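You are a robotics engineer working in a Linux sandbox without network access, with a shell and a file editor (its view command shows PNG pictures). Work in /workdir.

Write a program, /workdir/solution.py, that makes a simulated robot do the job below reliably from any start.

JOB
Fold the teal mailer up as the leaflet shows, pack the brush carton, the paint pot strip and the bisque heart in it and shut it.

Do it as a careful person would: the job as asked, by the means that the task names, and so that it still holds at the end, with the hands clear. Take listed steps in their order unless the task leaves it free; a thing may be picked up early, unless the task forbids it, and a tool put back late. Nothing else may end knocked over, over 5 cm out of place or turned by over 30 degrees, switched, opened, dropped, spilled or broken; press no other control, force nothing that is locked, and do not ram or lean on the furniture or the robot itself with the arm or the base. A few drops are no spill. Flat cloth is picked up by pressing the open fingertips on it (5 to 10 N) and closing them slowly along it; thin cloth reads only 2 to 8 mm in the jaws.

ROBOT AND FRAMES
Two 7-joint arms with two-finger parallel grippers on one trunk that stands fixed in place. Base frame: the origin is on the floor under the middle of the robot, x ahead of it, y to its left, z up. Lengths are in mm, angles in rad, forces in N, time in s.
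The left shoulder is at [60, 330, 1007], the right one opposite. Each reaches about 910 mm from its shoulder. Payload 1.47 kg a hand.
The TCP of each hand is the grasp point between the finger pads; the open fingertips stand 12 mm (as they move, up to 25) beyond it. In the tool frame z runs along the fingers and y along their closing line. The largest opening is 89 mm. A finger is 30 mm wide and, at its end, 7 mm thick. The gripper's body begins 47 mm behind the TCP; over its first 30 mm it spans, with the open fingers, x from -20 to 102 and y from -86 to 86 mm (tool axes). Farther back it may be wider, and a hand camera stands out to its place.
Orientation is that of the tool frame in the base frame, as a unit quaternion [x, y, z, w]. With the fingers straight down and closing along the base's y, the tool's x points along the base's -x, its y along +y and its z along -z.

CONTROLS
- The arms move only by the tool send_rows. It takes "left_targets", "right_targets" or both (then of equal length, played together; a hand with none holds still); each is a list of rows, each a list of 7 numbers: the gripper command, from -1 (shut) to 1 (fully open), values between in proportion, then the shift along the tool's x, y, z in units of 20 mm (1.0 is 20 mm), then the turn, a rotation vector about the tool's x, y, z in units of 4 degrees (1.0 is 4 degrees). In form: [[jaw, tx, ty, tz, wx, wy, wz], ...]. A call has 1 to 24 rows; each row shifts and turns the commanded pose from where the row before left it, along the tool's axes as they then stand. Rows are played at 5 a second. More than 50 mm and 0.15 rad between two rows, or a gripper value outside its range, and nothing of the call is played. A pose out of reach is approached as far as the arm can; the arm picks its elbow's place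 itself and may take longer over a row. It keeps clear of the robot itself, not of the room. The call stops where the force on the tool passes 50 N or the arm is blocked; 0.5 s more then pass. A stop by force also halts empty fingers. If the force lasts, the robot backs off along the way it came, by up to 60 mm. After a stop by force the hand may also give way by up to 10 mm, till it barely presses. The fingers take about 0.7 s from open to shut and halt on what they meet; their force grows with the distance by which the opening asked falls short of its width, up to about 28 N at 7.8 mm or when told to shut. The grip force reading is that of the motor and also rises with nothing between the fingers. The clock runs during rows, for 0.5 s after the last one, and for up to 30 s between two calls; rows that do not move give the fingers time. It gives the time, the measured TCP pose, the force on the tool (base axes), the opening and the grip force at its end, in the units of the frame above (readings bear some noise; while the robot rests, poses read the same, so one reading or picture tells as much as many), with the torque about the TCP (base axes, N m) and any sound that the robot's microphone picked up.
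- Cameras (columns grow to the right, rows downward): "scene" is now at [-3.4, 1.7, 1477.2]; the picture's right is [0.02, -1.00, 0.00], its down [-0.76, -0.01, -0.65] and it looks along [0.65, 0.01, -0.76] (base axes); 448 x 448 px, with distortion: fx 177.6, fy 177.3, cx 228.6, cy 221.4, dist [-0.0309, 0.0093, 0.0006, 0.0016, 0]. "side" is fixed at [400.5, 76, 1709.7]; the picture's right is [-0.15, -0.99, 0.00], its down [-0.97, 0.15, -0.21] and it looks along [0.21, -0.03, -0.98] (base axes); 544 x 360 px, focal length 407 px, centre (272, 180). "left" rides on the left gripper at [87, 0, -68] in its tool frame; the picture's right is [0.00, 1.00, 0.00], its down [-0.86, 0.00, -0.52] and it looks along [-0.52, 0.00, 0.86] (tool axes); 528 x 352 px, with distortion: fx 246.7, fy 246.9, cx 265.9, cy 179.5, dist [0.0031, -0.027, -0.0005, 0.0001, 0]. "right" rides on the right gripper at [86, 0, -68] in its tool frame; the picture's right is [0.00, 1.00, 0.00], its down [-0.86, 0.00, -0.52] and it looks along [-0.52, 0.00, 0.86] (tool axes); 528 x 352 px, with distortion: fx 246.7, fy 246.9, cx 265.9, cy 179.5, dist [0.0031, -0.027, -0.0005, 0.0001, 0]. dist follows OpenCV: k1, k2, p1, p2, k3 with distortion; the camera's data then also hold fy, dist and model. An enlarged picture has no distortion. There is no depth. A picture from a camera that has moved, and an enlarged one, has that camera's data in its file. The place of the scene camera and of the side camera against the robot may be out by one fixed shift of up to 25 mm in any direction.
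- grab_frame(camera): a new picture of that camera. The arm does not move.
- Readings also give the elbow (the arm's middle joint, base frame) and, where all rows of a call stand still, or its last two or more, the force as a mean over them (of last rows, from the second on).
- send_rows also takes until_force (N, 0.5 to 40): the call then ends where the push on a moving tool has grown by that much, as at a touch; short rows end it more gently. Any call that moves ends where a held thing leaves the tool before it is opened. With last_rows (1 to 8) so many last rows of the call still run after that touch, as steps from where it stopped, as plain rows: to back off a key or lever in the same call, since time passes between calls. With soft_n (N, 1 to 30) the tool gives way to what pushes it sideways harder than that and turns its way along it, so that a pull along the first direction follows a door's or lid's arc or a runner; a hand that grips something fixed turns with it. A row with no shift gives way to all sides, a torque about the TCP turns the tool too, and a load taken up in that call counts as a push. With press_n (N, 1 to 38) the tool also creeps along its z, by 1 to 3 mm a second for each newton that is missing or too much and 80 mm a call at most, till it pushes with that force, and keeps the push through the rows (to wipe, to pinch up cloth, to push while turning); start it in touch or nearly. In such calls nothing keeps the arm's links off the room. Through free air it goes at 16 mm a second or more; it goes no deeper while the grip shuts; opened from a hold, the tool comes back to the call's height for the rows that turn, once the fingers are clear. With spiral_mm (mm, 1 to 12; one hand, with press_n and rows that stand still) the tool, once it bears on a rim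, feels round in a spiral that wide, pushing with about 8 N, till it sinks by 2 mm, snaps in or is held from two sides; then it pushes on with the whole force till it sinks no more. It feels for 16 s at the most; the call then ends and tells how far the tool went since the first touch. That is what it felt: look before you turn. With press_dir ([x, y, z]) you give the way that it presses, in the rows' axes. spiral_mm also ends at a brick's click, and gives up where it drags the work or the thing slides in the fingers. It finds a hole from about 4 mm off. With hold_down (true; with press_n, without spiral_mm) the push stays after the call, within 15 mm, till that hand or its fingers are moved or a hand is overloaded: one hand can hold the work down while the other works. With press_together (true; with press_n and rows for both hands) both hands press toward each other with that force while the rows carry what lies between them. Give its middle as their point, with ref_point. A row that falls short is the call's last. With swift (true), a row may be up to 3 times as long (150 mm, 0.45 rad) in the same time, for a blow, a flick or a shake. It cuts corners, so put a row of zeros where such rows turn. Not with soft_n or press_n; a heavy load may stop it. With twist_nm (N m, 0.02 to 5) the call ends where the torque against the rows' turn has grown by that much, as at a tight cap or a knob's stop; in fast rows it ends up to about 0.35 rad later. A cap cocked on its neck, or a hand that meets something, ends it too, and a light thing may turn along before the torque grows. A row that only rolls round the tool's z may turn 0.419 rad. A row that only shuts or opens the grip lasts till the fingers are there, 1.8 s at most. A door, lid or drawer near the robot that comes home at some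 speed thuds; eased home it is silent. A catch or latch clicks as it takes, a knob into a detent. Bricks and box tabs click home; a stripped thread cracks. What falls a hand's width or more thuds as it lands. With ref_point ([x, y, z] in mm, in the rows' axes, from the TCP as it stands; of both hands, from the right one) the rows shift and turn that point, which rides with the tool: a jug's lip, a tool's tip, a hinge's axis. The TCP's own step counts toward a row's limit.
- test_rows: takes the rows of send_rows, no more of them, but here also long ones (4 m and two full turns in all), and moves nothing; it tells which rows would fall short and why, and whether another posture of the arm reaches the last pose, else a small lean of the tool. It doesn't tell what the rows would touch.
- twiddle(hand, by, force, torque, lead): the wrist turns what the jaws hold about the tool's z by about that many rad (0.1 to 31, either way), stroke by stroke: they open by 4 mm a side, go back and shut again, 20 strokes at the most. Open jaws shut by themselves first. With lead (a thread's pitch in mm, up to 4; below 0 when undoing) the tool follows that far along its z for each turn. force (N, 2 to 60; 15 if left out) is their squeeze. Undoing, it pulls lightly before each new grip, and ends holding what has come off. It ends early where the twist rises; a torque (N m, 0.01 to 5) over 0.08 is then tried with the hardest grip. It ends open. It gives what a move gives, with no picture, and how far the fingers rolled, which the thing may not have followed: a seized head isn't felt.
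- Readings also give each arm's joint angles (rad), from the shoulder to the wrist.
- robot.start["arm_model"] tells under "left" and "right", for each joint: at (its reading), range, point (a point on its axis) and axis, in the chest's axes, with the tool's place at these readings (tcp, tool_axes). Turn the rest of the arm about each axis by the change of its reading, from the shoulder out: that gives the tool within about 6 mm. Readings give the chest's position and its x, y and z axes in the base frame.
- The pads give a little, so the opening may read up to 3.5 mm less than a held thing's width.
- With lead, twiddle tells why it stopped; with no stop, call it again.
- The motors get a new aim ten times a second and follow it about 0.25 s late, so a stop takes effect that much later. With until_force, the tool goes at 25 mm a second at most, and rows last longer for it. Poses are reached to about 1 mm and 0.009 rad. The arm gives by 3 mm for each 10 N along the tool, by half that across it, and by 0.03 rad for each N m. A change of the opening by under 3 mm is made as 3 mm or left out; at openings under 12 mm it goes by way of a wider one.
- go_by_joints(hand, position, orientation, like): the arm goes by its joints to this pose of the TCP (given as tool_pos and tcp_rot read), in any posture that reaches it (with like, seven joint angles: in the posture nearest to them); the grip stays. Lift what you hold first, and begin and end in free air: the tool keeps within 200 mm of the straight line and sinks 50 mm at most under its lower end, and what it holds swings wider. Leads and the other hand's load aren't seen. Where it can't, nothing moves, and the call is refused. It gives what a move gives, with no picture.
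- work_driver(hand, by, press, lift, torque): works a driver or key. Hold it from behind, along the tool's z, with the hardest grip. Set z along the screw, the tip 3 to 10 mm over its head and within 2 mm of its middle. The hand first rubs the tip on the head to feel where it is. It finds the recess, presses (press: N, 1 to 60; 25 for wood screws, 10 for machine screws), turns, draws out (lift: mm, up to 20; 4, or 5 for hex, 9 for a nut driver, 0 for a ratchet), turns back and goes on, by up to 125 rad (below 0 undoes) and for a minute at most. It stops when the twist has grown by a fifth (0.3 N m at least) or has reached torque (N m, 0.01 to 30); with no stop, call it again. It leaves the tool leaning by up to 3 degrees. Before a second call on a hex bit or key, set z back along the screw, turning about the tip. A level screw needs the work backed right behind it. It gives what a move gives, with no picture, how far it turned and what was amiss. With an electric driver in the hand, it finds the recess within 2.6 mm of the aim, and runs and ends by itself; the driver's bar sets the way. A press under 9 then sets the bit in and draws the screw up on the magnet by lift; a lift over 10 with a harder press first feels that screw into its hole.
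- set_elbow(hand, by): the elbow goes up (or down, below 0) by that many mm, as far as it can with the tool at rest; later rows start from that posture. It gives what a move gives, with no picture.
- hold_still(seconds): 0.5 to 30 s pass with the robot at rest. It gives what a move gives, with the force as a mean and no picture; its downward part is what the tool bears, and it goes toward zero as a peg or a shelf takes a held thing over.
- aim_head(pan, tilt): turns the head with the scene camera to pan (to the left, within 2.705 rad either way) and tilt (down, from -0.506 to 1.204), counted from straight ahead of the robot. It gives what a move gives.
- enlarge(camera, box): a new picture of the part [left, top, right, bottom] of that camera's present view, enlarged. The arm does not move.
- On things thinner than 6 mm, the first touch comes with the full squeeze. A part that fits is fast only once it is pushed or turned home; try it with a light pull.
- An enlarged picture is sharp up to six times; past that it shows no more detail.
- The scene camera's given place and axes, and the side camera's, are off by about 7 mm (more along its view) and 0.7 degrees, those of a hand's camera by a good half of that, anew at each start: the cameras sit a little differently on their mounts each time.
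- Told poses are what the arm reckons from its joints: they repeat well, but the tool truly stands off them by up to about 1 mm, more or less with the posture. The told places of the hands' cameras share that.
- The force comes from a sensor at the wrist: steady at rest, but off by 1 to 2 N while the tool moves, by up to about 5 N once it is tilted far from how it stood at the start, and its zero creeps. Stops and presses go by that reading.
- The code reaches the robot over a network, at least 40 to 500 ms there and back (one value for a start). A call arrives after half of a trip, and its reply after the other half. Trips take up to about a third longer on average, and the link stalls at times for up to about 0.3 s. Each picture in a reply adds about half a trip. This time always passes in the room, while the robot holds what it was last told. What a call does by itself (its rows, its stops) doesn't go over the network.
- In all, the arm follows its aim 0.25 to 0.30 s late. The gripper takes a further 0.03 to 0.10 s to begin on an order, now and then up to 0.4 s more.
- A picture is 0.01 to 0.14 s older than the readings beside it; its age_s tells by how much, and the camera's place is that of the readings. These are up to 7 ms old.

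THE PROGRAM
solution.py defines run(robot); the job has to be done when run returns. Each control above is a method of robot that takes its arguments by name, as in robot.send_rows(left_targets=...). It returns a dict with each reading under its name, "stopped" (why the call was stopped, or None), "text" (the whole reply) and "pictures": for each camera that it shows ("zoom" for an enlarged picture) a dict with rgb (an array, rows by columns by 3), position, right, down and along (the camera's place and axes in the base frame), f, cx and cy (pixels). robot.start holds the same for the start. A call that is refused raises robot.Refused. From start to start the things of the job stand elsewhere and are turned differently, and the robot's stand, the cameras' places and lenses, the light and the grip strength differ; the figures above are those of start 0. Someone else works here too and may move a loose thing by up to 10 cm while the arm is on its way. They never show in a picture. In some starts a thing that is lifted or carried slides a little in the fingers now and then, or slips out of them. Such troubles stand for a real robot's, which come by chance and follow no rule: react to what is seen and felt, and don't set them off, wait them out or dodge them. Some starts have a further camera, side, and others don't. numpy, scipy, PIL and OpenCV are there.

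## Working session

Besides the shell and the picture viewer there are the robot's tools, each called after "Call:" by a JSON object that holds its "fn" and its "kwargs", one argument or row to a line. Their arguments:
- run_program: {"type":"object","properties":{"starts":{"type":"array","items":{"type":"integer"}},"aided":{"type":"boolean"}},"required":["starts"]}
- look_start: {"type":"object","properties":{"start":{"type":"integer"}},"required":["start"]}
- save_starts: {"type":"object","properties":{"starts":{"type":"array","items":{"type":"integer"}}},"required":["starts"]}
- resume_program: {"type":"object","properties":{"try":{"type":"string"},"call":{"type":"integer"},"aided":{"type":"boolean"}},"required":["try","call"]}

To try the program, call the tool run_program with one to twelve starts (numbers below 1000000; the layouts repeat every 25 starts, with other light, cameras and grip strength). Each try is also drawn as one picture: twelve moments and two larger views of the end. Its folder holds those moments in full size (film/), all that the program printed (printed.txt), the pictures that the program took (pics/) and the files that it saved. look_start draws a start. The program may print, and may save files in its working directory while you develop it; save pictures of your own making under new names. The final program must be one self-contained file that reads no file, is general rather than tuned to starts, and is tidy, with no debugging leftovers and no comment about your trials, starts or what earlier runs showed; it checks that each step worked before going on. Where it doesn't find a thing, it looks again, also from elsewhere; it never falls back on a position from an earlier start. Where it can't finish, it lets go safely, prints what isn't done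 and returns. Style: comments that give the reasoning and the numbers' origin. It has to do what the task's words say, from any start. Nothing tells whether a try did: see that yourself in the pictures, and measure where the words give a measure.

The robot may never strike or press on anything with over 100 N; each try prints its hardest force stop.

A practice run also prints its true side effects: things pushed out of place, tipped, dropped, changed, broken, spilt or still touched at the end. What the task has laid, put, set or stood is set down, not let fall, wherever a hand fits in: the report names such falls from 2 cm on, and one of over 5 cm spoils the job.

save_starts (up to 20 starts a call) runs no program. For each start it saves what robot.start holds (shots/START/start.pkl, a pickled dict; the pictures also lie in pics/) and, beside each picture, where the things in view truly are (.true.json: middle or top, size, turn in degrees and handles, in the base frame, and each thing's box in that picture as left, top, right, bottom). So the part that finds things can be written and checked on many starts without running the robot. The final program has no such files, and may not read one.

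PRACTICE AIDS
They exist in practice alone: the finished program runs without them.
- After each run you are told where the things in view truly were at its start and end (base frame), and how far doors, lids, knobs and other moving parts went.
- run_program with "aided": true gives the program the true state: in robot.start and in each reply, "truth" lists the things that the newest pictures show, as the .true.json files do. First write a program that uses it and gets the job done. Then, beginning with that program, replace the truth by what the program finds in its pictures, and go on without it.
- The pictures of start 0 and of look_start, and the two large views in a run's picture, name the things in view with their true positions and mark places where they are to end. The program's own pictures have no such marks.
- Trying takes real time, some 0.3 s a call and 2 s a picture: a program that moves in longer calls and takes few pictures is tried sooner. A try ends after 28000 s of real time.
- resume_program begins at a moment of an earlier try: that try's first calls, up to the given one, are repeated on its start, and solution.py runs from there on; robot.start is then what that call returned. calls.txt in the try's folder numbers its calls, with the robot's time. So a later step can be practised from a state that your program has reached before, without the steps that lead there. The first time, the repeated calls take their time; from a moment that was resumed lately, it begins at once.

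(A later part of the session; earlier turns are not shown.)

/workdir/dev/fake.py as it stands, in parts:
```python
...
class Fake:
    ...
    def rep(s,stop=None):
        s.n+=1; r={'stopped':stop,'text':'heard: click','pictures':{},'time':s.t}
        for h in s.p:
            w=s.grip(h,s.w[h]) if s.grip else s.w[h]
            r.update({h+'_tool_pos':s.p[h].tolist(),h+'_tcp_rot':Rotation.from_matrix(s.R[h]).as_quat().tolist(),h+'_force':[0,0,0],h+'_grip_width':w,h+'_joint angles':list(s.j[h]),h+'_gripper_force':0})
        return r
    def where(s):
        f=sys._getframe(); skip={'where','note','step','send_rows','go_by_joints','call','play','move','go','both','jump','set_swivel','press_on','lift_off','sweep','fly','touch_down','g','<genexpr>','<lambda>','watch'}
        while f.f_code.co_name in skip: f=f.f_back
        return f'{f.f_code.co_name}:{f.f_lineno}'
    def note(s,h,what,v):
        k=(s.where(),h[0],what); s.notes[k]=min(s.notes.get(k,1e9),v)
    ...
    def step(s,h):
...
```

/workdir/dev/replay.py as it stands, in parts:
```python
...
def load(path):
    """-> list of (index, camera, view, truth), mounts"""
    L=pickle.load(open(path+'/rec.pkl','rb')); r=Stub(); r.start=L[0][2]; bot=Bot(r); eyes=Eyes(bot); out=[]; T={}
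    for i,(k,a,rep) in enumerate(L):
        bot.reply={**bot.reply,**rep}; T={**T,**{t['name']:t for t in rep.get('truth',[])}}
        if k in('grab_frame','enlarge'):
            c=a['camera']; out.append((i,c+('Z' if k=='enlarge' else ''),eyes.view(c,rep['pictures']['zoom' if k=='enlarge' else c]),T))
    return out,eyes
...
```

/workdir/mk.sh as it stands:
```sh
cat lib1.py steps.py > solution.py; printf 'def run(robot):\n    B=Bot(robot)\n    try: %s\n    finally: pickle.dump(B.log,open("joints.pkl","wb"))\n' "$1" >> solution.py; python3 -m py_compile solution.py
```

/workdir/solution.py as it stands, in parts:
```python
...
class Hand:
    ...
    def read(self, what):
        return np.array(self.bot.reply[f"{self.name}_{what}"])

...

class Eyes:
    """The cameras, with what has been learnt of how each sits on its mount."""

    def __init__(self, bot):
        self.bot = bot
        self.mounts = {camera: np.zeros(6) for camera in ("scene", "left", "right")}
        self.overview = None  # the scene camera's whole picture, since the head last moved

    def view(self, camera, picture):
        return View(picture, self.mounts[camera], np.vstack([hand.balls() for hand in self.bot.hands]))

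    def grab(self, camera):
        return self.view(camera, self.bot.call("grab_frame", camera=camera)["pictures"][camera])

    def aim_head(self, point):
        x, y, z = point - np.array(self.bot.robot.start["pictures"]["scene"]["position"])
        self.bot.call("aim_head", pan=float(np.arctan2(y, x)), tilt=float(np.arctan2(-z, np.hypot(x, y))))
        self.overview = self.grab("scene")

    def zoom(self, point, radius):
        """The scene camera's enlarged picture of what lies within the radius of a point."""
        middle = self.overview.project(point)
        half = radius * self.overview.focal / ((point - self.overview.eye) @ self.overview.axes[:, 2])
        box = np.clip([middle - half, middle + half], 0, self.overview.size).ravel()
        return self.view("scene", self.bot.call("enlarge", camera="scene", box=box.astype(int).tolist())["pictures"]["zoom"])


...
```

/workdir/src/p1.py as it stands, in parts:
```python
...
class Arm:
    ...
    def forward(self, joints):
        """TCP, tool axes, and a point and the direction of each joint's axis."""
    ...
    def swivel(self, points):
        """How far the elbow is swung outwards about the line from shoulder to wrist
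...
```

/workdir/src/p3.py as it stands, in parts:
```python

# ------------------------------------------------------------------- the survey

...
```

```bash
cd /workdir; cat dev/fake.py dev/t_fake.py dev/rec.py dev/replay.py
```

```text
"""dev: kinematic stand-in for the robot. exec after the program's source."""
import pickle,sys,inspect
sys.path.insert(0,'/workdir')
import chk
from vis import things as true_things, table as true_table
def lsq_track(arm,j,p,R):
    for _ in range(8):
        t,Q,pts,ax=arm.forward(j); e=np.r_[(p-t)/1000,Rotation.from_matrix(R@Q.T).as_rotvec()]; J=np.vstack([np.cross(ax,t-pts).T/1000,ax.T])
        if np.abs(e).max()<1e-4: break
        d=J.T@np.linalg.solve(J@J.T+1e-5*np.eye(6),e); j=j+d*min(1,0.3/np.abs(d).max())
    return j
class Fake:
    class Refused(Exception): pass
    def __init__(s,n):
        s.start=pickle.load(open(f'/workdir/shots/{n}/start.pkl','rb')); s.T=true_things(n); s.start['truth']=list(s.T.values()); s.edge,s.yc=true_table(n)
        H=('left','right'); s.arm={h:Arm(s.start,h) for h in H}
        s.p={h:np.array(s.start[h+'_tool_pos'],float) for h in H}; s.R={h:Rotation.from_quat(s.start[h+'_tcp_rot']).as_matrix() for h in H}
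        s.w={h:88.8 for h in H}; s.j={h:np.array(s.start[h+'_joint angles']) for h in H}; s.t=0; s.n=0; s.notes={}; s.grip=None; s.watch=None
    def rep(s,stop=None):
        s.n+=1; r={'stopped':stop,'text':'heard: click','pictures':{},'time':s.t}
        for h in s.p:
            w=s.grip(h,s.w[h]) if s.grip else s.w[h]
            r.update({h+'_tool_pos':s.p[h].tolist(),h+'_tcp_rot':Rotation.from_matrix(s.R[h]).as_quat().tolist(),h+'_force':[0,0,0],h+'_grip_width':w,h+'_joint angles':list(s.j[h]),h+'_gripper_force':0})
        return r
    def where(s):
        f=sys._getframe(); skip={'where','note','step','send_rows','go_by_joints','call','play','move','go','both','jump','set_swivel','press_on','lift_off','sweep','fly','touch_down','g','<genexpr>','<lambda>','watch'}
        while f.f_code.co_name in skip: f=f.f_back
        return f'{f.f_code.co_name}:{f.f_lineno}'
    def note(s,h,what,v):
        k=(s.where(),h[0],what); s.notes[k]=min(s.notes.get(k,1e9),v)
    def pts(s,h): return np.vstack(list(chk.hand(s.w[h]).values()))@s.R[h].T+s.p[h]
    def step(s,h):
        a=s.arm[h]; j=s.j[h]; t,_,P,_=a.forward(j); e=np.linalg.norm(t-s.p[h])
        if e>8: s.note(h,'UNREACH',-e)
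        m=np.minimum(j-a.low,a.high-j)
        for i in range(7):
            if m[i]<0.2: s.note(h,f'J{i+1}',m[i])
        if j[3]<0.65: s.note(h,'J4straight',j[3])
        if j[1]<0.08: s.note(h,'J2',j[1])
        if np.linalg.norm(P[5]-P[0])<270: s.note(h,'NEAR',np.linalg.norm(P[5]-P[0]))
        Q=s.pts(h); lo=np.array([s.edge+33,s.yc-470,750]); hi=np.array([s.edge+137,s.yc-400,922])
        d=np.linalg.norm(np.maximum(np.maximum(lo-Q,Q-hi),0),axis=1).min()
        if d<25: s.note(h,'POST',d)
        on=(Q[:,0]>s.edge)&(Q[:,1]<s.yc+320)
        if on.any() and Q[on,2].min()<749: s.note(h,'TABLE',Q[on,2].min()-750)
        o='left' if h=='right' else 'right'
        if np.linalg.norm(s.p[h]-s.p[o])<330:
            d=chk.cKDTree(s.pts(o)[::5]).query(Q[::5])[0].min()
            if d<20: s.note(h,'HANDS',d)
        if s.watch: s.watch(s,h)
    def send_rows(s,**k):
        rows={h:k[h+'_targets'] for h in s.p if h+'_targets' in k}; N=len(next(iter(rows.values()))); assert 0<N<=24; s.t+=0.7
        for i in range(N):
            for h in rows:
                r=np.array(rows[h][i]); a=np.radians(np.linalg.norm(r[4:])*4); roll=np.linalg.norm(r[1:6])<1e-3
                assert np.linalg.norm(r[1:4])*20<=50 and a<=(0.419 if roll else 0.15) and abs(r[0])<=1,(r,s.where())
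                s.p[h]=s.p[h]+s.R[h]@r[1:4]*20; s.R[h]=s.R[h]@rotation(r[4:],4); s.w[h]=(r[0]+1)*44.4
                s.j[h]=lsq_track(s.arm[h],s.j[h],s.p[h],s.R[h])
            s.t+=0.2
            low=min(s.pts(h)[:,2].min() for h in rows); fn=s.where().split(':')[0]
            if 'until_force' in k and fn!='pick' and (low<750.5 or (i>=0.7*N-1 and fn[:4]!='drag' and fn!='set_down') or (fn=='set_down' and i>=3)): return s.rep(f'stopped in row {i+1}: touch, as was asked')
            for h in rows: s.step(h)
        return s.rep()
    def go_by_joints(s,hand,position,orientation,like):
        h=hand; j0=s.j[h]
        for j in np.linspace(j0,like,7)[1:]:
            s.j[h]=j; s.p[h],s.R[h]=s.arm[h].forward(j)[:2]; s.step(h)
        s.p[h]=np.array(position); s.R[h]=Rotation.from_quat(orientation).as_matrix(); s.t+=1.5; return s.rep()
    def hold_still(s,seconds): s.t+=seconds; return s.rep()
    def aim_head(s,pan,tilt): return s.rep()
    def grab_frame(s,camera): return {'stopped':None,'text':'','pictures':{camera:s.start['pictures'][camera]}}
    def enlarge(s,camera,box): return {'stopped':None,'text':'','pictures':{'zoom':s.start['pictures'][camera]}}
    def report(s):
        by={}
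        for (w,h,what),v in s.notes.items(): by.setdefault(w,[]).append(f'{h}:{what}={v:.2f}' if what[0]=='J' else f'{h}:{what}={v:.0f}')
        return ' | '.join(w+' '+' '.join(v) for w,v in by.items())
"""dev: whole program on the kinematic stand-in, with perfect perception"""
import sys,time,traceback
for p in '1234567': exec(compile(open(f'/workdir/src/p{p}.py').read(),f'p{p}','exec'))
exec(open('/workdir/dev/fake.py').read())
def fake_table(F,box):
    t=Table.__new__(Table); t.z=750; t.frame=Frame(0,0,750,0); t.points=grid(t.frame,t.X_RANGE,t.Y_RANGE,t.CELL); xs,ys=t.points[:,0,0],t.points[0,:,1]
    t.front,t.left,t.right=F.edge,F.yc+320,F.yc-374; e,yc=F.edge,F.yc
    t.taken=t.hull([np.array([(e+5,yc-374),(e+150,yc-374),(e+170,yc-600),(e+5,yc-600)]),np.array([(e+405,yc-250),(e+405,yc+130),(1000,yc+150),(1000,yc-270)])])
    t.free=(xs[:,None]>t.front+4)&(ys<t.left-4)&~t.taken
    o=t.points[t.taken&t.grown(~t.taken,4)]; t.obstacles=np.vstack([o+z*Z for z in range(0,201,20)]); return t
def play(n):
    F=Fake(n); log=[]; G=globals(); st={'w':None}
    def survey(job):
        m=F.T['teal mailer']; job.box=flat_blank(Frame(*m['centre'][:2],750,wrap(m['yaw']+90))); job.table=fake_table(F,job.box); F.job=job
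        job.places={th:Frame(*F.T[th.name]['centre'][:2],750,F.T[th.name]['yaw']) for th in THINGS if th.name in F.T}
        job.bot.frame=Frame(*frame_of(job.box).to_base([60,0,0]),0)
        for sp in (190,450):
            for h in job.hands: h.fly(Pose(-60,190,LOOK_HEIGHT,sp,0,0,OPEN))
    def look(job,expected=()): job.box.update(expected); job.bot.frame=frame_of(job.box)
    Job.survey=survey; Job.look=look; Eyes.grab=lambda s,c:None
    def ft(thing,views,middle,radius): return F.job.places.get(thing) or st['goal']
    G['find_thing']=ft
    def carry2(job,thing,plan,orig=G.setdefault('carry0',carry)):
        st['goal']=plan.goal; st['w']=span(thing,plan.grip); st['h']=plan.hand.name; p=job.places[thing]
        log.append(f"{thing.name.split()[-1]}:{plan.hand.name[0]}{plan.grip.turn}/{plan.grip.lean}"+('>box' if len(plan.way)>10 else f'>({plan.goal.x-F.edge:.0f},{plan.goal.y-F.yc:.0f})'))
        r=orig(job,thing,plan); st['w']=None; return r
    G['carry']=carry2
    F.grip=lambda h,w: max(w,st['w']) if st['w'] and h==st['h'] else max(w,3)
    G['print']=lambda *a:(log.append(' '.join(map(str,a))) if a[0][0] in ' N' else None)
    t=time.time()
    try: run(F)
    except Exception: traceback.print_exc()
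    del G['print']; print(n,f'E{F.edge} yc{F.yc} t={F.t:.0f} cpu={time.time()-t:.0f}',*log,'\n     ',F.report())
for n in map(int,sys.argv[1:]): play(n)

import pickle as _pk, time as _tm
class Rec:
    """dev: records every reply that holds a picture"""
    def __init__(s,r): s.r=r; s.start=r.start; s.Refused=r.Refused; s.log=[('start',{},r.start)]; s.n=0
    def __getattr__(s,k):
        f=getattr(s.r,k)
        def g(**a):
            r=f(**a); s.n+=1; s.log.append((k,a if k!='send_rows' else {},r)); return r
        return g
    def save(s): _pk.dump(s.log,open('rec.pkl','wb'))
"""dev: rebuild calibrated views from a recording. exec after the program's source."""
import pickle,sys,os
sys.path.insert(0,'/workdir')
class Stub:
    class Refused(Exception): pass
def load(path):
    """-> list of (index, camera, view, truth), mounts"""
    L=pickle.load(open(path+'/rec.pkl','rb')); r=Stub(); r.start=L[0][2]; bot=Bot(r); eyes=Eyes(bot); out=[]; T={}
    for i,(k,a,rep) in enumerate(L):
        bot.reply={**bot.reply,**rep}; T={**T,**{t['name']:t for t in rep.get('truth',[])}}
        if k in('grab_frame','enlarge'):
            c=a['camera']; out.append((i,c+('Z' if k=='enlarge' else ''),eyes.view(c,rep['pictures']['zoom' if k=='enlarge' else c]),T))
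    return out,eyes
def survey(path):
    V,eyes=load(path); views=[v for _,_,v,_ in V[1:9]]; m=V[8][3]['teal mailer']
    box=flat_blank(Frame(*m['centre'][:2],750,m['yaw']+90))
    fit(box,views,dict(x=50,y=50,yaw=15),[(mo,*(HEAD_MOUNT if c=='scene' else HAND_MOUNT)) for c,mo in eyes.mounts.items()])
    return V,box
def save(ims,cols,name='a',k=1):
    h=max(i.shape[0] for i in ims); w=max(i.shape[1] for i in ims); rows=-(-len(ims)//cols); W=np.zeros((h*rows,w*cols,3),np.float32)
    for n,i in enumerate(ims):
        if i.ndim==2: i=np.dstack([i]*3)
        W[n//cols*h:n//cols*h+i.shape[0],n%cols*w:n%cols*w+i.shape[1]]=i
    W=cv2.resize(W,None,fx=k,fy=k,interpolation=cv2.INTER_CUBIC) if k!=1 else W
    cv2.imwrite(f'/workdir/v/{name}.png',np.uint8(W.clip(0,1)*255)[...,::-1])
```

```bash
cd /workdir; cp solution.py dev/old_survey_solution.py
python3 - <<'E'
s=open('solution.py').read()
a=s.index('class Eyes:'); b=s.index('# ------------------------------------------------------------------- the survey')
eyes=s[a:b].rstrip()+'\n'
p=open('src/p3.py').read()
open('src/p3.py','w').write('\n\n'+eyes+p)
E
cat > build.sh <<'E'
#!/bin/bash
# build.sh [dev file]: final program, or with a dev hook appended
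cd /workdir; cat src/p[1-7].py > solution.py
if [ -n "$1" ]; then cat dev/rec.py dev/$1.py >> solution.py; fi
python3 -m py_compile solution.py && wc -l solution.py
E
chmod +x build.sh; time python3 dev/t_fake.py 12 0
```

```text
12 E430.0 yc48.0 t=664 cpu=5 strip:l0/0>(318,216) carton:r90/12>box strip:l0/0>(126,264) strip:l90/12>box heart:r90/12>box 
      survey:18 l:J2=-0.11 r:J2=-0.22 | set_back_wall:235 r:J2=0.07 | lift_front_wall:246 r:J2=0.07 | lift_front_wall:249 r:J2=-0.03 | set_front_wall:269 l:TABLE=-2 | take_box:289 l:J2=0.05 r:J2=-0.12 | bring_box:313 r:J2=0.01 | come_low:330 r:J2=0.01 | come_low:331 r:J2=0.01 r:NEAR=248 | come_low:332 r:NEAR=249 | fold_back_ear:368 r:NEAR=250 | fold_side_wall:392 r:NEAR=250 | fold_side_wall:394 r:NEAR=244 | fold_side_wall:396 r:NEAR=254 | fold_side_wall:413 r:J2=-0.14 | take_box:286 r:J2=-0.14 | pack:283 r:J2=-0.07 | go_home:83 r:J2=0.04 | pick:167 r:J7=0.19 | pick:182 r:J7=0.18 | pick:183 r:J7=0.18 | pick:188 r:J7=0.18 | carry:210 r:J7=0.18
0 E480.0 yc98.0 t=711 cpu=6 carton:r180/0>(76,-290) strip:l180/-12>(316,214) carton:r90/12>box strip:l180/-12>(100,262) strip:l90/12>box heart:r0/0>(52,-98) heart:l90/12>box 
      survey:18 l:J2=-0.12 r:J2=-0.26 | set_front_wall:269 l:TABLE=-2 | let_box_go:303 l:J4straight=0.27 l:UNREACH=-12 | bring_box:312 l:UNREACH=-9 l:J4straight=-1.40 l:J3=-1.22 l:J4=-1.34 l:J5=-0.19 | bring_box:313 l:J4straight=-1.39 l:J4=-1.34 l:J2=0.11 l:J3=-1.21 l:J5=-0.30 | fold_side_wall:392 l:J2=0.11 l:J4=-1.34 l:J4straight=-1.39 | fold_side_wall:393 l:J2=0.16 l:J4=-1.35 l:J4straight=-1.40 l:J3=-1.28 l:J5=-0.27 | fold_side_wall:394 l:J3=-1.47 l:J4=-1.34 l:J5=-0.57 l:J4straight=-1.39 l:J7=-0.18 | fold_side_wall:396 l:J3=-1.38 l:J4=-1.27 l:J5=-0.58 l:J7=-0.17 l:J4straight=-1.32 | fold_side_wall:397 l:J3=-1.38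 l:J4=-1.27 l:J5=-0.58 l:J7=-0.13 l:J4straight=-1.32 | fold_side_wall:398 l:J3=-1.48 l:J4=-1.34 l:J5=-0.57 l:J7=-0.11 l:J4straight=-1.39 | fold_side_wall:400 l:J3=-1.48 l:J4=-1.34 l:J5=-0.96 l:J7=0.01 l:J4straight=-1.39 | fold_side_wall:402 l:J3=-1.10 l:J4=-1.16 l:J5=-0.96 l:J4straight=-1.21 | fold_side_wall:406 l:J3=-1.11 l:J4=-1.18 l:J5=-0.95 l:J4straight=-1.24 | fold_side_wall:407 l:J3=-1.10 l:J4=-1.19 l:J5=-0.96 l:J4straight=-1.24 | fold_side_wall:408 l:J3=-1.09 l:J4=-1.18 l:J5=-0.96 l:J4straight=-1.23 | fold_side_wall:409 l:J3=-1.17 l:J4=-1.16 l:J5=-0.93 l:J4straight=-1.21 | fold_side_wall:410 l:J3=-1.15 l:J4=-1.10 l:J5=-0.91 l:J4straight=-1.16 | fold_side_wall:412 l:J3=-1.15 l:J4=-1.12 l:J5=-0.93 l:J4straight=-1.17 | fold_side_wall:413 l:J3=-1.38 l:J4=-1.34 l:J5=-0.90 l:J4straight=-1.39 | pack:283 l:J3=-1.22 l:J4=-0.69 l:J5=-0.29 l:J4straight=-0.74 | go_home:83 l:J3=-0.68 l:J4=-0.18 l:J4straight=-0.23 r:J4=-0.39 r:J4straight=-0.44 | pick:167 r:POST=24 l:HANDS=0 | pick:182 r:POST=24 l:HANDS=1 | pick:183 r:POST=24 l:HANDS=1 | pick:188 r:POST=25 l:HANDS=3 | carry:210 r:POST=25 l:HANDS=1 | check_in_box:263 r:J4straight=0.15 | check_in_box:267 r:J4=-0.91 r:J4straight=-0.96 l:J7=0.10 | pick:166 l:HANDS=1 | carry:211 l:HANDS=3 | carry:213 l:HANDS=16 | pinch_wing:42 l:J4straight=0.41
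real	0m11.802s
user	0m11.736s
sys	0m0.196s
```

```bash
cd /workdir; python3 - <<'E'
s=open('dev/fake.py').read()
s=s.replace("j=j+d*min(1,0.3/np.abs(d).max())\n","j=np.clip(j+d*min(1,0.3/np.abs(d).max()),arm.low+0.02,arm.high-0.02); j[3]=max(j[3],0.5)\n")
s=s.replace("        if j[1]<0.08: s.note(h,'J2',j[1])\n","")
s=s.replace("        h=hand; j0=s.j[h]\n","        h=hand; j0=s.j[h]; sw=any(f.function=='set_swivel' for f in inspect.stack(0)); p0=s.p[h]\n        if sw and j0[1]<0.03: s.note(h,'J2sw',j0[1])\n")
s=s.replace("s.arm[h].forward(j)[:2]; s.step(h)\n","s.arm[h].forward(j)[:2]; s.step(h)\n            if sw and np.linalg.norm(s.p[h]-p0)>20: s.note(h,'SWING',-np.linalg.norm(s.p[h]-p0))\n")
s=s.replace("            for h in rows: s.step(h)\n        return s.rep()","            for h in rows: s.step(h)\n        if TRACE:\n            for h in rows:\n                if h[0] in TRACE: print(f'{s.where():22s}',h[0],np.round(s.j[h],2),'sw %.0f'%s.arm[h].swivel(s.arm[h].forward(s.j[h])[2])[0],np.round(s.p[h]),file=sys.stderr)\n        return s.rep()")
s=s.replace("class Fake:","import os; TRACE=os.environ.get('TRACE','')\nclass Fake:")
open('dev/fake.py','w').write(s)
E
TRACE=r python3 dev/t_fake.py 12 2>&1 | grep -v "^fold_side_wall:40\|^drag\|pinch_wing\|shut_lid" | head -120; python3 - <<'E'
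import pickle,numpy as np
s=pickle.load(open('/workdir/shots/12/start.pkl','rb'))
print(s['arm_model']['right'])
E
```

```text
Traceback (most recent call last):
  File "/workdir/dev/t_fake.py", line 31, in play
    try: run(F)
         ~~~^^^
  File "p7", line 187, in run
  File "p7", line 170, in attempt
  File "p6", line 248, in clear_the_way
  File "p6", line 256, in check_on_table
  File "p5", line 84, in go_home
  File "p1", line 243, in go
  File "p1", line 359, in move
  File "p1", line 389, in play
  File "p1", line 336, in call
  File "<string>", line 65, in send_rows
TypeError: play.<locals>.<lambda>() got an unexpected keyword argument 'file'
12 E430.0 yc48.0 t=26 cpu=1 strip:l0/0>(318,216) 
      
{'at': [1.44915, -0.36984, -0.88785, 2.11708, -0.29723, 1.27584, -2.45707], 'range': [[-3.05433, 3.05433], [-2.02458, 2.05949], [-3.05433, 3.05433], [-0.05236, 3.15905], [-3.05433, 3.05433], [-1.65806, 3.10669], [-3.05433, 3.05433]], 'point': [[60.0, -330.0, 0.0], [60.0, -330.0, 0.0], [47.1, -435.1, 273.2], [91.3, -409.4, 285.2], [376.3, -206.2, 257.0], [376.3, -206.2, 257.0], [435.3, -158.1, 160.1]], 'axis': [[0.0, 0.0, 1.0], [-0.9926, 0.1213, 0.0], [-0.0439, -0.3588, 0.9324], [-0.5386, 0.7945, 0.2804], [0.7417, 0.605, -0.2895], [-0.6321, 0.7749, 0.0], [0.001, 0.0009, -1.0]], 'slides': [False, False, False, False, False, False, False], 'tcp': [435.5, -158.0, 10.3], 'tool_axes': [[-1.0, 0.0003, -0.001], [0.0003, 1.0, 0.0009], [0.001, 0.0009, -1.0]]}
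```

```bash
cd /workdir; sed -i 's/if h\[0\] in TRACE: print(\(.*\),file=sys.stderr)/if h[0] in TRACE: __builtins__.print(\1)/' dev/fake.py;  TRACE=r python3 dev/t_fake.py 12 2>&1 | grep -v "^fold_side_wall:40\|^drag\|pinch_wing\|shut_lid\|^pick\|^carry\|^set_down" | cut -c1-400 | head -120
```

```text
go_home:84             r [-1.23  0.58  1.41  2.04  0.48  0.93 -1.74] sw 35 [ 557. -164.  994.]
lift_back_wall:198     r [ 0.16  0.45  0.65  1.96 -0.35  0.85 -0.76] sw 15 [446.  34. 835.]
lift_back_wall:198     r [ 0.02  0.53  0.91  2.06 -0.57  0.83 -1.87] sw 24 [383.  60. 814.]
lift_back_wall:202     r [ 0.08  0.59  0.84  2.06 -0.64  0.77 -1.82] sw 25 [383.  60. 780.]
lift_back_wall:203     r [ 0.1   0.62  0.81  2.06 -0.67  0.74 -1.8 ] sw 25 [383.  60. 766.]
lift_back_wall:206     r [ 0.07  0.59  0.85  2.06 -0.64  0.77 -1.82] sw 25 [383.  60. 782.]
lift_back_wall:212     r [ 0.47  0.41  0.49  2.3  -2.23  0.84 -0.27] sw 11 [452.  69. 817.]
lift_back_wall:213     r [ 0.48  0.47  0.48  2.29 -2.27  0.88 -0.24] sw 12 [452.  69. 796.]
lift_back_wall:213     r [ 0.48  0.48  0.48  2.28 -2.27  0.89 -0.23] sw 12 [452.  69. 793.]
set_back_wall:234      r [ 0.46  0.38  0.49  2.3  -2.21  0.82 -0.29] sw 10 [452.  69. 827.]
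set_back_wall:235      r [ 0.11  0.07  0.74  2.23 -0.26  0.76 -2.11] sw 3 [396.  15. 894.]
lift_front_wall:246    r [ 0.11  0.07  0.74  2.23 -0.26  0.76 -2.11] sw 3 [396.  15. 894.]
lift_front_wall:249    r [-0.3  -0.03  1.22  2.39 -0.33  0.58  1.18] sw -2 [362.  22. 879.]
lift_front_wall:249    r [ 0.06  0.3   1.02  2.45 -1.73  0.75  2.5 ] sw 15 [349.  51. 818.]
lift_front_wall:252    r [ 0.18  0.63  0.84  2.35 -2.03  0.9   2.63] sw 26 [376.  51. 738.]
lift_front_wall:256    r [ 0.05  0.45  0.89  2.31 -1.89  0.76  2.46] sw 20 [423.  51. 808.]
lift_front_wall:258    r [ 0.06  0.3   1.02  2.45 -1.73  0.75  2.5 ] sw 15 [349.  51. 818.]
set_front_wall:270     r [ 0.07  0.55  0.85  2.22 -1.93  0.77  2.41] sw 23 [453.  61. 798.]
set_front_wall:272     r [ 0.08  0.58  0.83  2.2  -1.96  0.78  2.41] sw 24 [459.  61. 792.]
set_front_wall:274     r [ 0.1   0.47  0.91  2.32 -1.88  0.81  2.49] sw 21 [403.  61. 802.]
set_front_wall:275     r [-0.22  0.13  1.1   2.43 -1.2   0.41  1.93] sw 7 [378.  41. 861.]
take_box:289           r [-0.66  0.43  1.33  2.29 -0.07  0.47  2.21] sw 25 [441.  19. 887.]
take_box:291           r [ 1.18  0.44 -0.49  2.15  1.19  0.58  1.31] sw -11 [443.  46. 789.]
take_box:292           r [ 1.18  0.44 -0.49  2.15  1.19  0.58  1.31] sw -11 [443.  46. 789.]
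bring_box:313          r [ 1.04  0.59 -0.5   1.91  1.08  0.8   1.2 ] sw -15 [501.  42. 789.]
let_box_go:301         r [ 1.04  0.59 -0.5   1.91  1.08  0.8   1.2 ] sw -15 [501.  42. 789.]
let_box_go:302         r [ 1.08  0.37 -0.63  1.94  0.86  0.93  1.35] sw -12 [506.  11. 887.]
let_box_go:303         r [ 0.53  0.36 -0.43  1.93  0.99  1.19 -1.94] sw -9 [ 551. -115.  898.]
let_box_go:303         r [ 0.48  0.38 -0.41  1.91  1.02  1.23 -2.2 ] sw -9 [ 556. -119.  897.]
bring_box:312          r [ 0.47  0.44 -0.39  1.92  1.06  1.2  -2.26] sw -9 [ 556. -119.  867.]
bring_box:313          r [ 0.75  0.01 -0.25  2.5   1.59  0.48 -2.14] sw -0 [450. -59. 867.]
come_low:330           r [ 0.75  0.01 -0.25  2.5   1.59  0.48 -2.14] sw -0 [450. -59. 867.]
come_low:332           r [-0.97  1.7   1.35  2.59  0.52 -0.55 -2.27] sw 96 [445. -15. 799.]
fold_front_ear:341     r [-0.82  1.85  1.32  2.54  0.41 -0.7  -2.27] sw 104 [427.  30. 780.]
fold_front_ear:342     r [-0.62  1.78  1.39  2.27  0.48 -0.58 -2.24] sw 98 [492.  73. 780.]
fold_front_ear:344     r [-0.81  1.75  1.35  2.42  0.5  -0.54 -2.27] sw 97 [475.  21. 780.]
fold_front_ear:345     r [-1.02  0.42  1.61  2.52  1.3   0.1  -2.04] sw 24 [450. -59. 867.]
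bring_box:312          r [-1.02  0.42  1.61  2.52  1.3   0.1  -2.04] sw 24 [450. -59. 867.]
bring_box:313          r [-0.87  0.92  1.7   2.59  1.22 -0.54 -1.97] sw 53 [425. -45. 867.]
come_low:330           r [-0.87  0.92  1.7   2.59  1.22 -0.54 -1.97] sw 53 [425. -45. 867.]
come_low:332           r [-0.61  1.28  0.98  2.66 -0.31 -0.89 -1.19] sw 67 [426.  -0. 799.]
fold_back_ear:358      r [-0.73  1.38  1.01  2.3  -0.46 -0.47 -1.12] sw 67 [553. -27. 780.]
fold_back_ear:359      r [-0.65  1.34  0.98  2.42 -0.4  -0.65 -1.14] sw 66 [505.  -4. 780.]
fold_back_ear:360      r [-0.57  1.34  0.98  2.39 -0.36 -0.68 -1.14] sw 66 [504.  17. 780.]
fold_back_ear:362      r [-0.56  1.36  1.    2.3  -0.36 -0.61 -1.13] sw 66 [532.  21. 780.]
fold_back_ear:363      r [-0.49  1.37  1.01  2.24 -0.33 -0.61 -1.12] sw 65 [540.  41. 780.]
fold_back_ear:364      r [-0.49  1.37  1.01  2.23 -0.33 -0.6  -1.12] sw 65 [543.  41. 780.]
fold_back_ear:366      r [-0.49  1.37  1.01  2.24 -0.33 -0.61 -1.12] sw 65 [540.  41. 780.]
fold_back_ear:367      r [-0.6   1.35  0.99  2.36 -0.38 -0.63 -1.13] sw 66 [519.   9. 780.]
fold_back_ear:368      r [-1.01  0.52  1.54  2.77  0.08 -0.29 -0.82] sw 30 [425. -45. 867.]
fold_side_wall:392     r [-1.01  0.52  1.54  2.77  0.08 -0.29 -0.82] sw 30 [425. -45. 867.]
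fold_side_wall:394     r [-0.61  0.67  0.77  2.78 -0.58 -0.68 -2.16] sw 29 [418. -83. 795.]
fold_side_wall:396     r [-0.42  0.75  0.75  2.65 -0.43 -0.69 -2.19] sw 31 [441. -40. 783.]
fold_side_wall:397     r [-0.46  0.71  0.77  2.68 -0.45 -0.67 -2.17] sw 30 [439. -45. 792.]
fold_side_wall:398     r [-0.36  0.63  0.91  2.49 -0.34 -0.52 -2.04] sw 28 [480.  34. 859.]
fold_side_wall:410     r [ 0.45  0.55  0.32  1.68 -0.21  0.94 -1.8 ] sw 10 [503.  59. 842.]
fold_side_wall:413     r [ 0.29 -0.14  0.36  2.57  1.7   0.34 -1.98] sw -3 [425. -45. 897.]
take_box:286           r [ 0.29 -0.14  0.36  2.57  1.7   0.34 -1.98] sw -3 [425. -45. 897.]
take_box:289           r [0.74 0.24 0.06 2.17 0.42 0.29 2.36] sw 1 [464.  88. 887.]
take_box:289           r [0.78 0.25 0.02 2.14 0.4  0.32 2.51] sw 0 [466.  94. 887.]
take_box:291           r [0.73 0.54 0.12 2.04 0.5  0.12 2.39] sw 4 [480. 117. 789.]
take_box:292           r [0.73 0.54 0.12 2.04 0.5  0.12 2.39] sw 4 [480. 117. 789.]
bring_box:313          r [0.18 0.56 0.45 1.98 0.43 0.5  1.59] sw 13 [501.  42. 789.]
fold_side_wall:395     r [-0.11  0.62  0.68  2.03  0.69  0.5   1.24] sw 22 [502.  32. 798.]
fold_side_wall:397     r [0.18 0.56 0.45 1.98 0.43 0.5  1.59] sw 13 [501.  42. 789.]
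bring_box:313          r [0.42 0.6  0.33 1.94 0.45 0.31 1.98] sw 11 [503. 102. 789.]
let_box_go:301         r [0.42 0.59 0.33 1.94 0.45 0.31 1.98] sw 11 [503. 102. 789.]
let_box_go:302         r [0.36 0.33 0.33 2.01 0.45 0.52 2.01] sw 6 [499.  70. 887.]
let_box_go:303         r [-0.26  0.13  0.64  2.28  1.06  0.65 -1.69] sw 4 [502. -63. 898.]
let_box_go:303         r [-0.29  0.14  0.64  2.28  1.12  0.68 -1.99] sw 5 [506. -69. 897.]
pack:283               r [-0.33 -0.07  0.61  2.2   1.02  0.91 -1.76] sw -2 [506. -69. 997.]
go_home:84             r [-1.15  0.58  1.5   2.13  0.52  0.75 -1.67] sw 35 [535. -86. 994.]
check_in_box:263       r [ 0.14  1.2   1.34  1.17 -1.35  1.48 -1.73] sw 67 [572. 132. 877.]
check_in_box:267       r [-0.69  0.95  1.8   1.9  -1.12  1.53 -1.71] sw 64 [500. -60. 992.]
go_home:84             r [-1.15  0.58  1.5   2.13  0.52  0.75 -1.67] sw 35 [535. -86. 994.]
go_home:84             r [-1.15  0.58  1.5   2.13  0.52  0.75 -1.67] sw 35 [535. -86. 994.]
go_home:84             r [-1.15  0.58  1.5   2.13  0.52  0.75 -1.67] sw 35 [535. -86. 994.]
check_in_box:263       r [ 0.21  1.03  1.08  1.18 -1.09  1.34 -1.77] sw 50 [570. 132. 886.]
check_in_box:267       r [-0.79  0.6   1.68  1.92 -0.82  1.28 -1.87] sw 40 [ 498.  -60. 1001.]
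go_home:84             r [-1.15  0.58  1.5   2.13  0.52  0.75 -1.67] sw 35 [535. -86. 994.]
fold_lid_flaps:74      r [-0.79  0.64  1.16  1.96  0.43  0.67 -1.5 ] sw 34 [597. -83. 940.]
fold_lid_flaps:82      r [-0.56  1.18  1.24  1.98  0.57  0.16 -1.86] sw 62 [573.  61. 856.]
fold_lid_flaps:83      r [-0.83  1.06  1.3   2.13  0.56  0.31 -1.85] sw 57 [566. -24. 886.]
fold_lid_flaps:84      r [-1.19  0.93  1.49  2.36  0.6   0.41 -1.83] sw 54 [515. -85. 929.]
12 E430.0 yc48.0 t=664 cpu=6 strip:l0/0>(318,216) carton:r90/12>box strip:l0/0>(126,264) strip:l90/12>box heart:r90/12>box 
      set_front_wall:269 l:TABLE=-2 | come_low:331 r:J2sw=0.01 r:NEAR=248 | come_low:332 r:NEAR=249 | fold_back_ear:368 r:NEAR=250 | fold_side_wall:392 r:NEAR=250 | fold_side_wall:394 r:NEAR=244 | fold_side_wall:396 r:NEAR=254 | pick:167 r:J7=0.19 | pick:182 r:J7=0.18 | pick:183 r:J7=0.18 | pick:188 r:J7=0.18 | carry:210 r:J7=0.18
```

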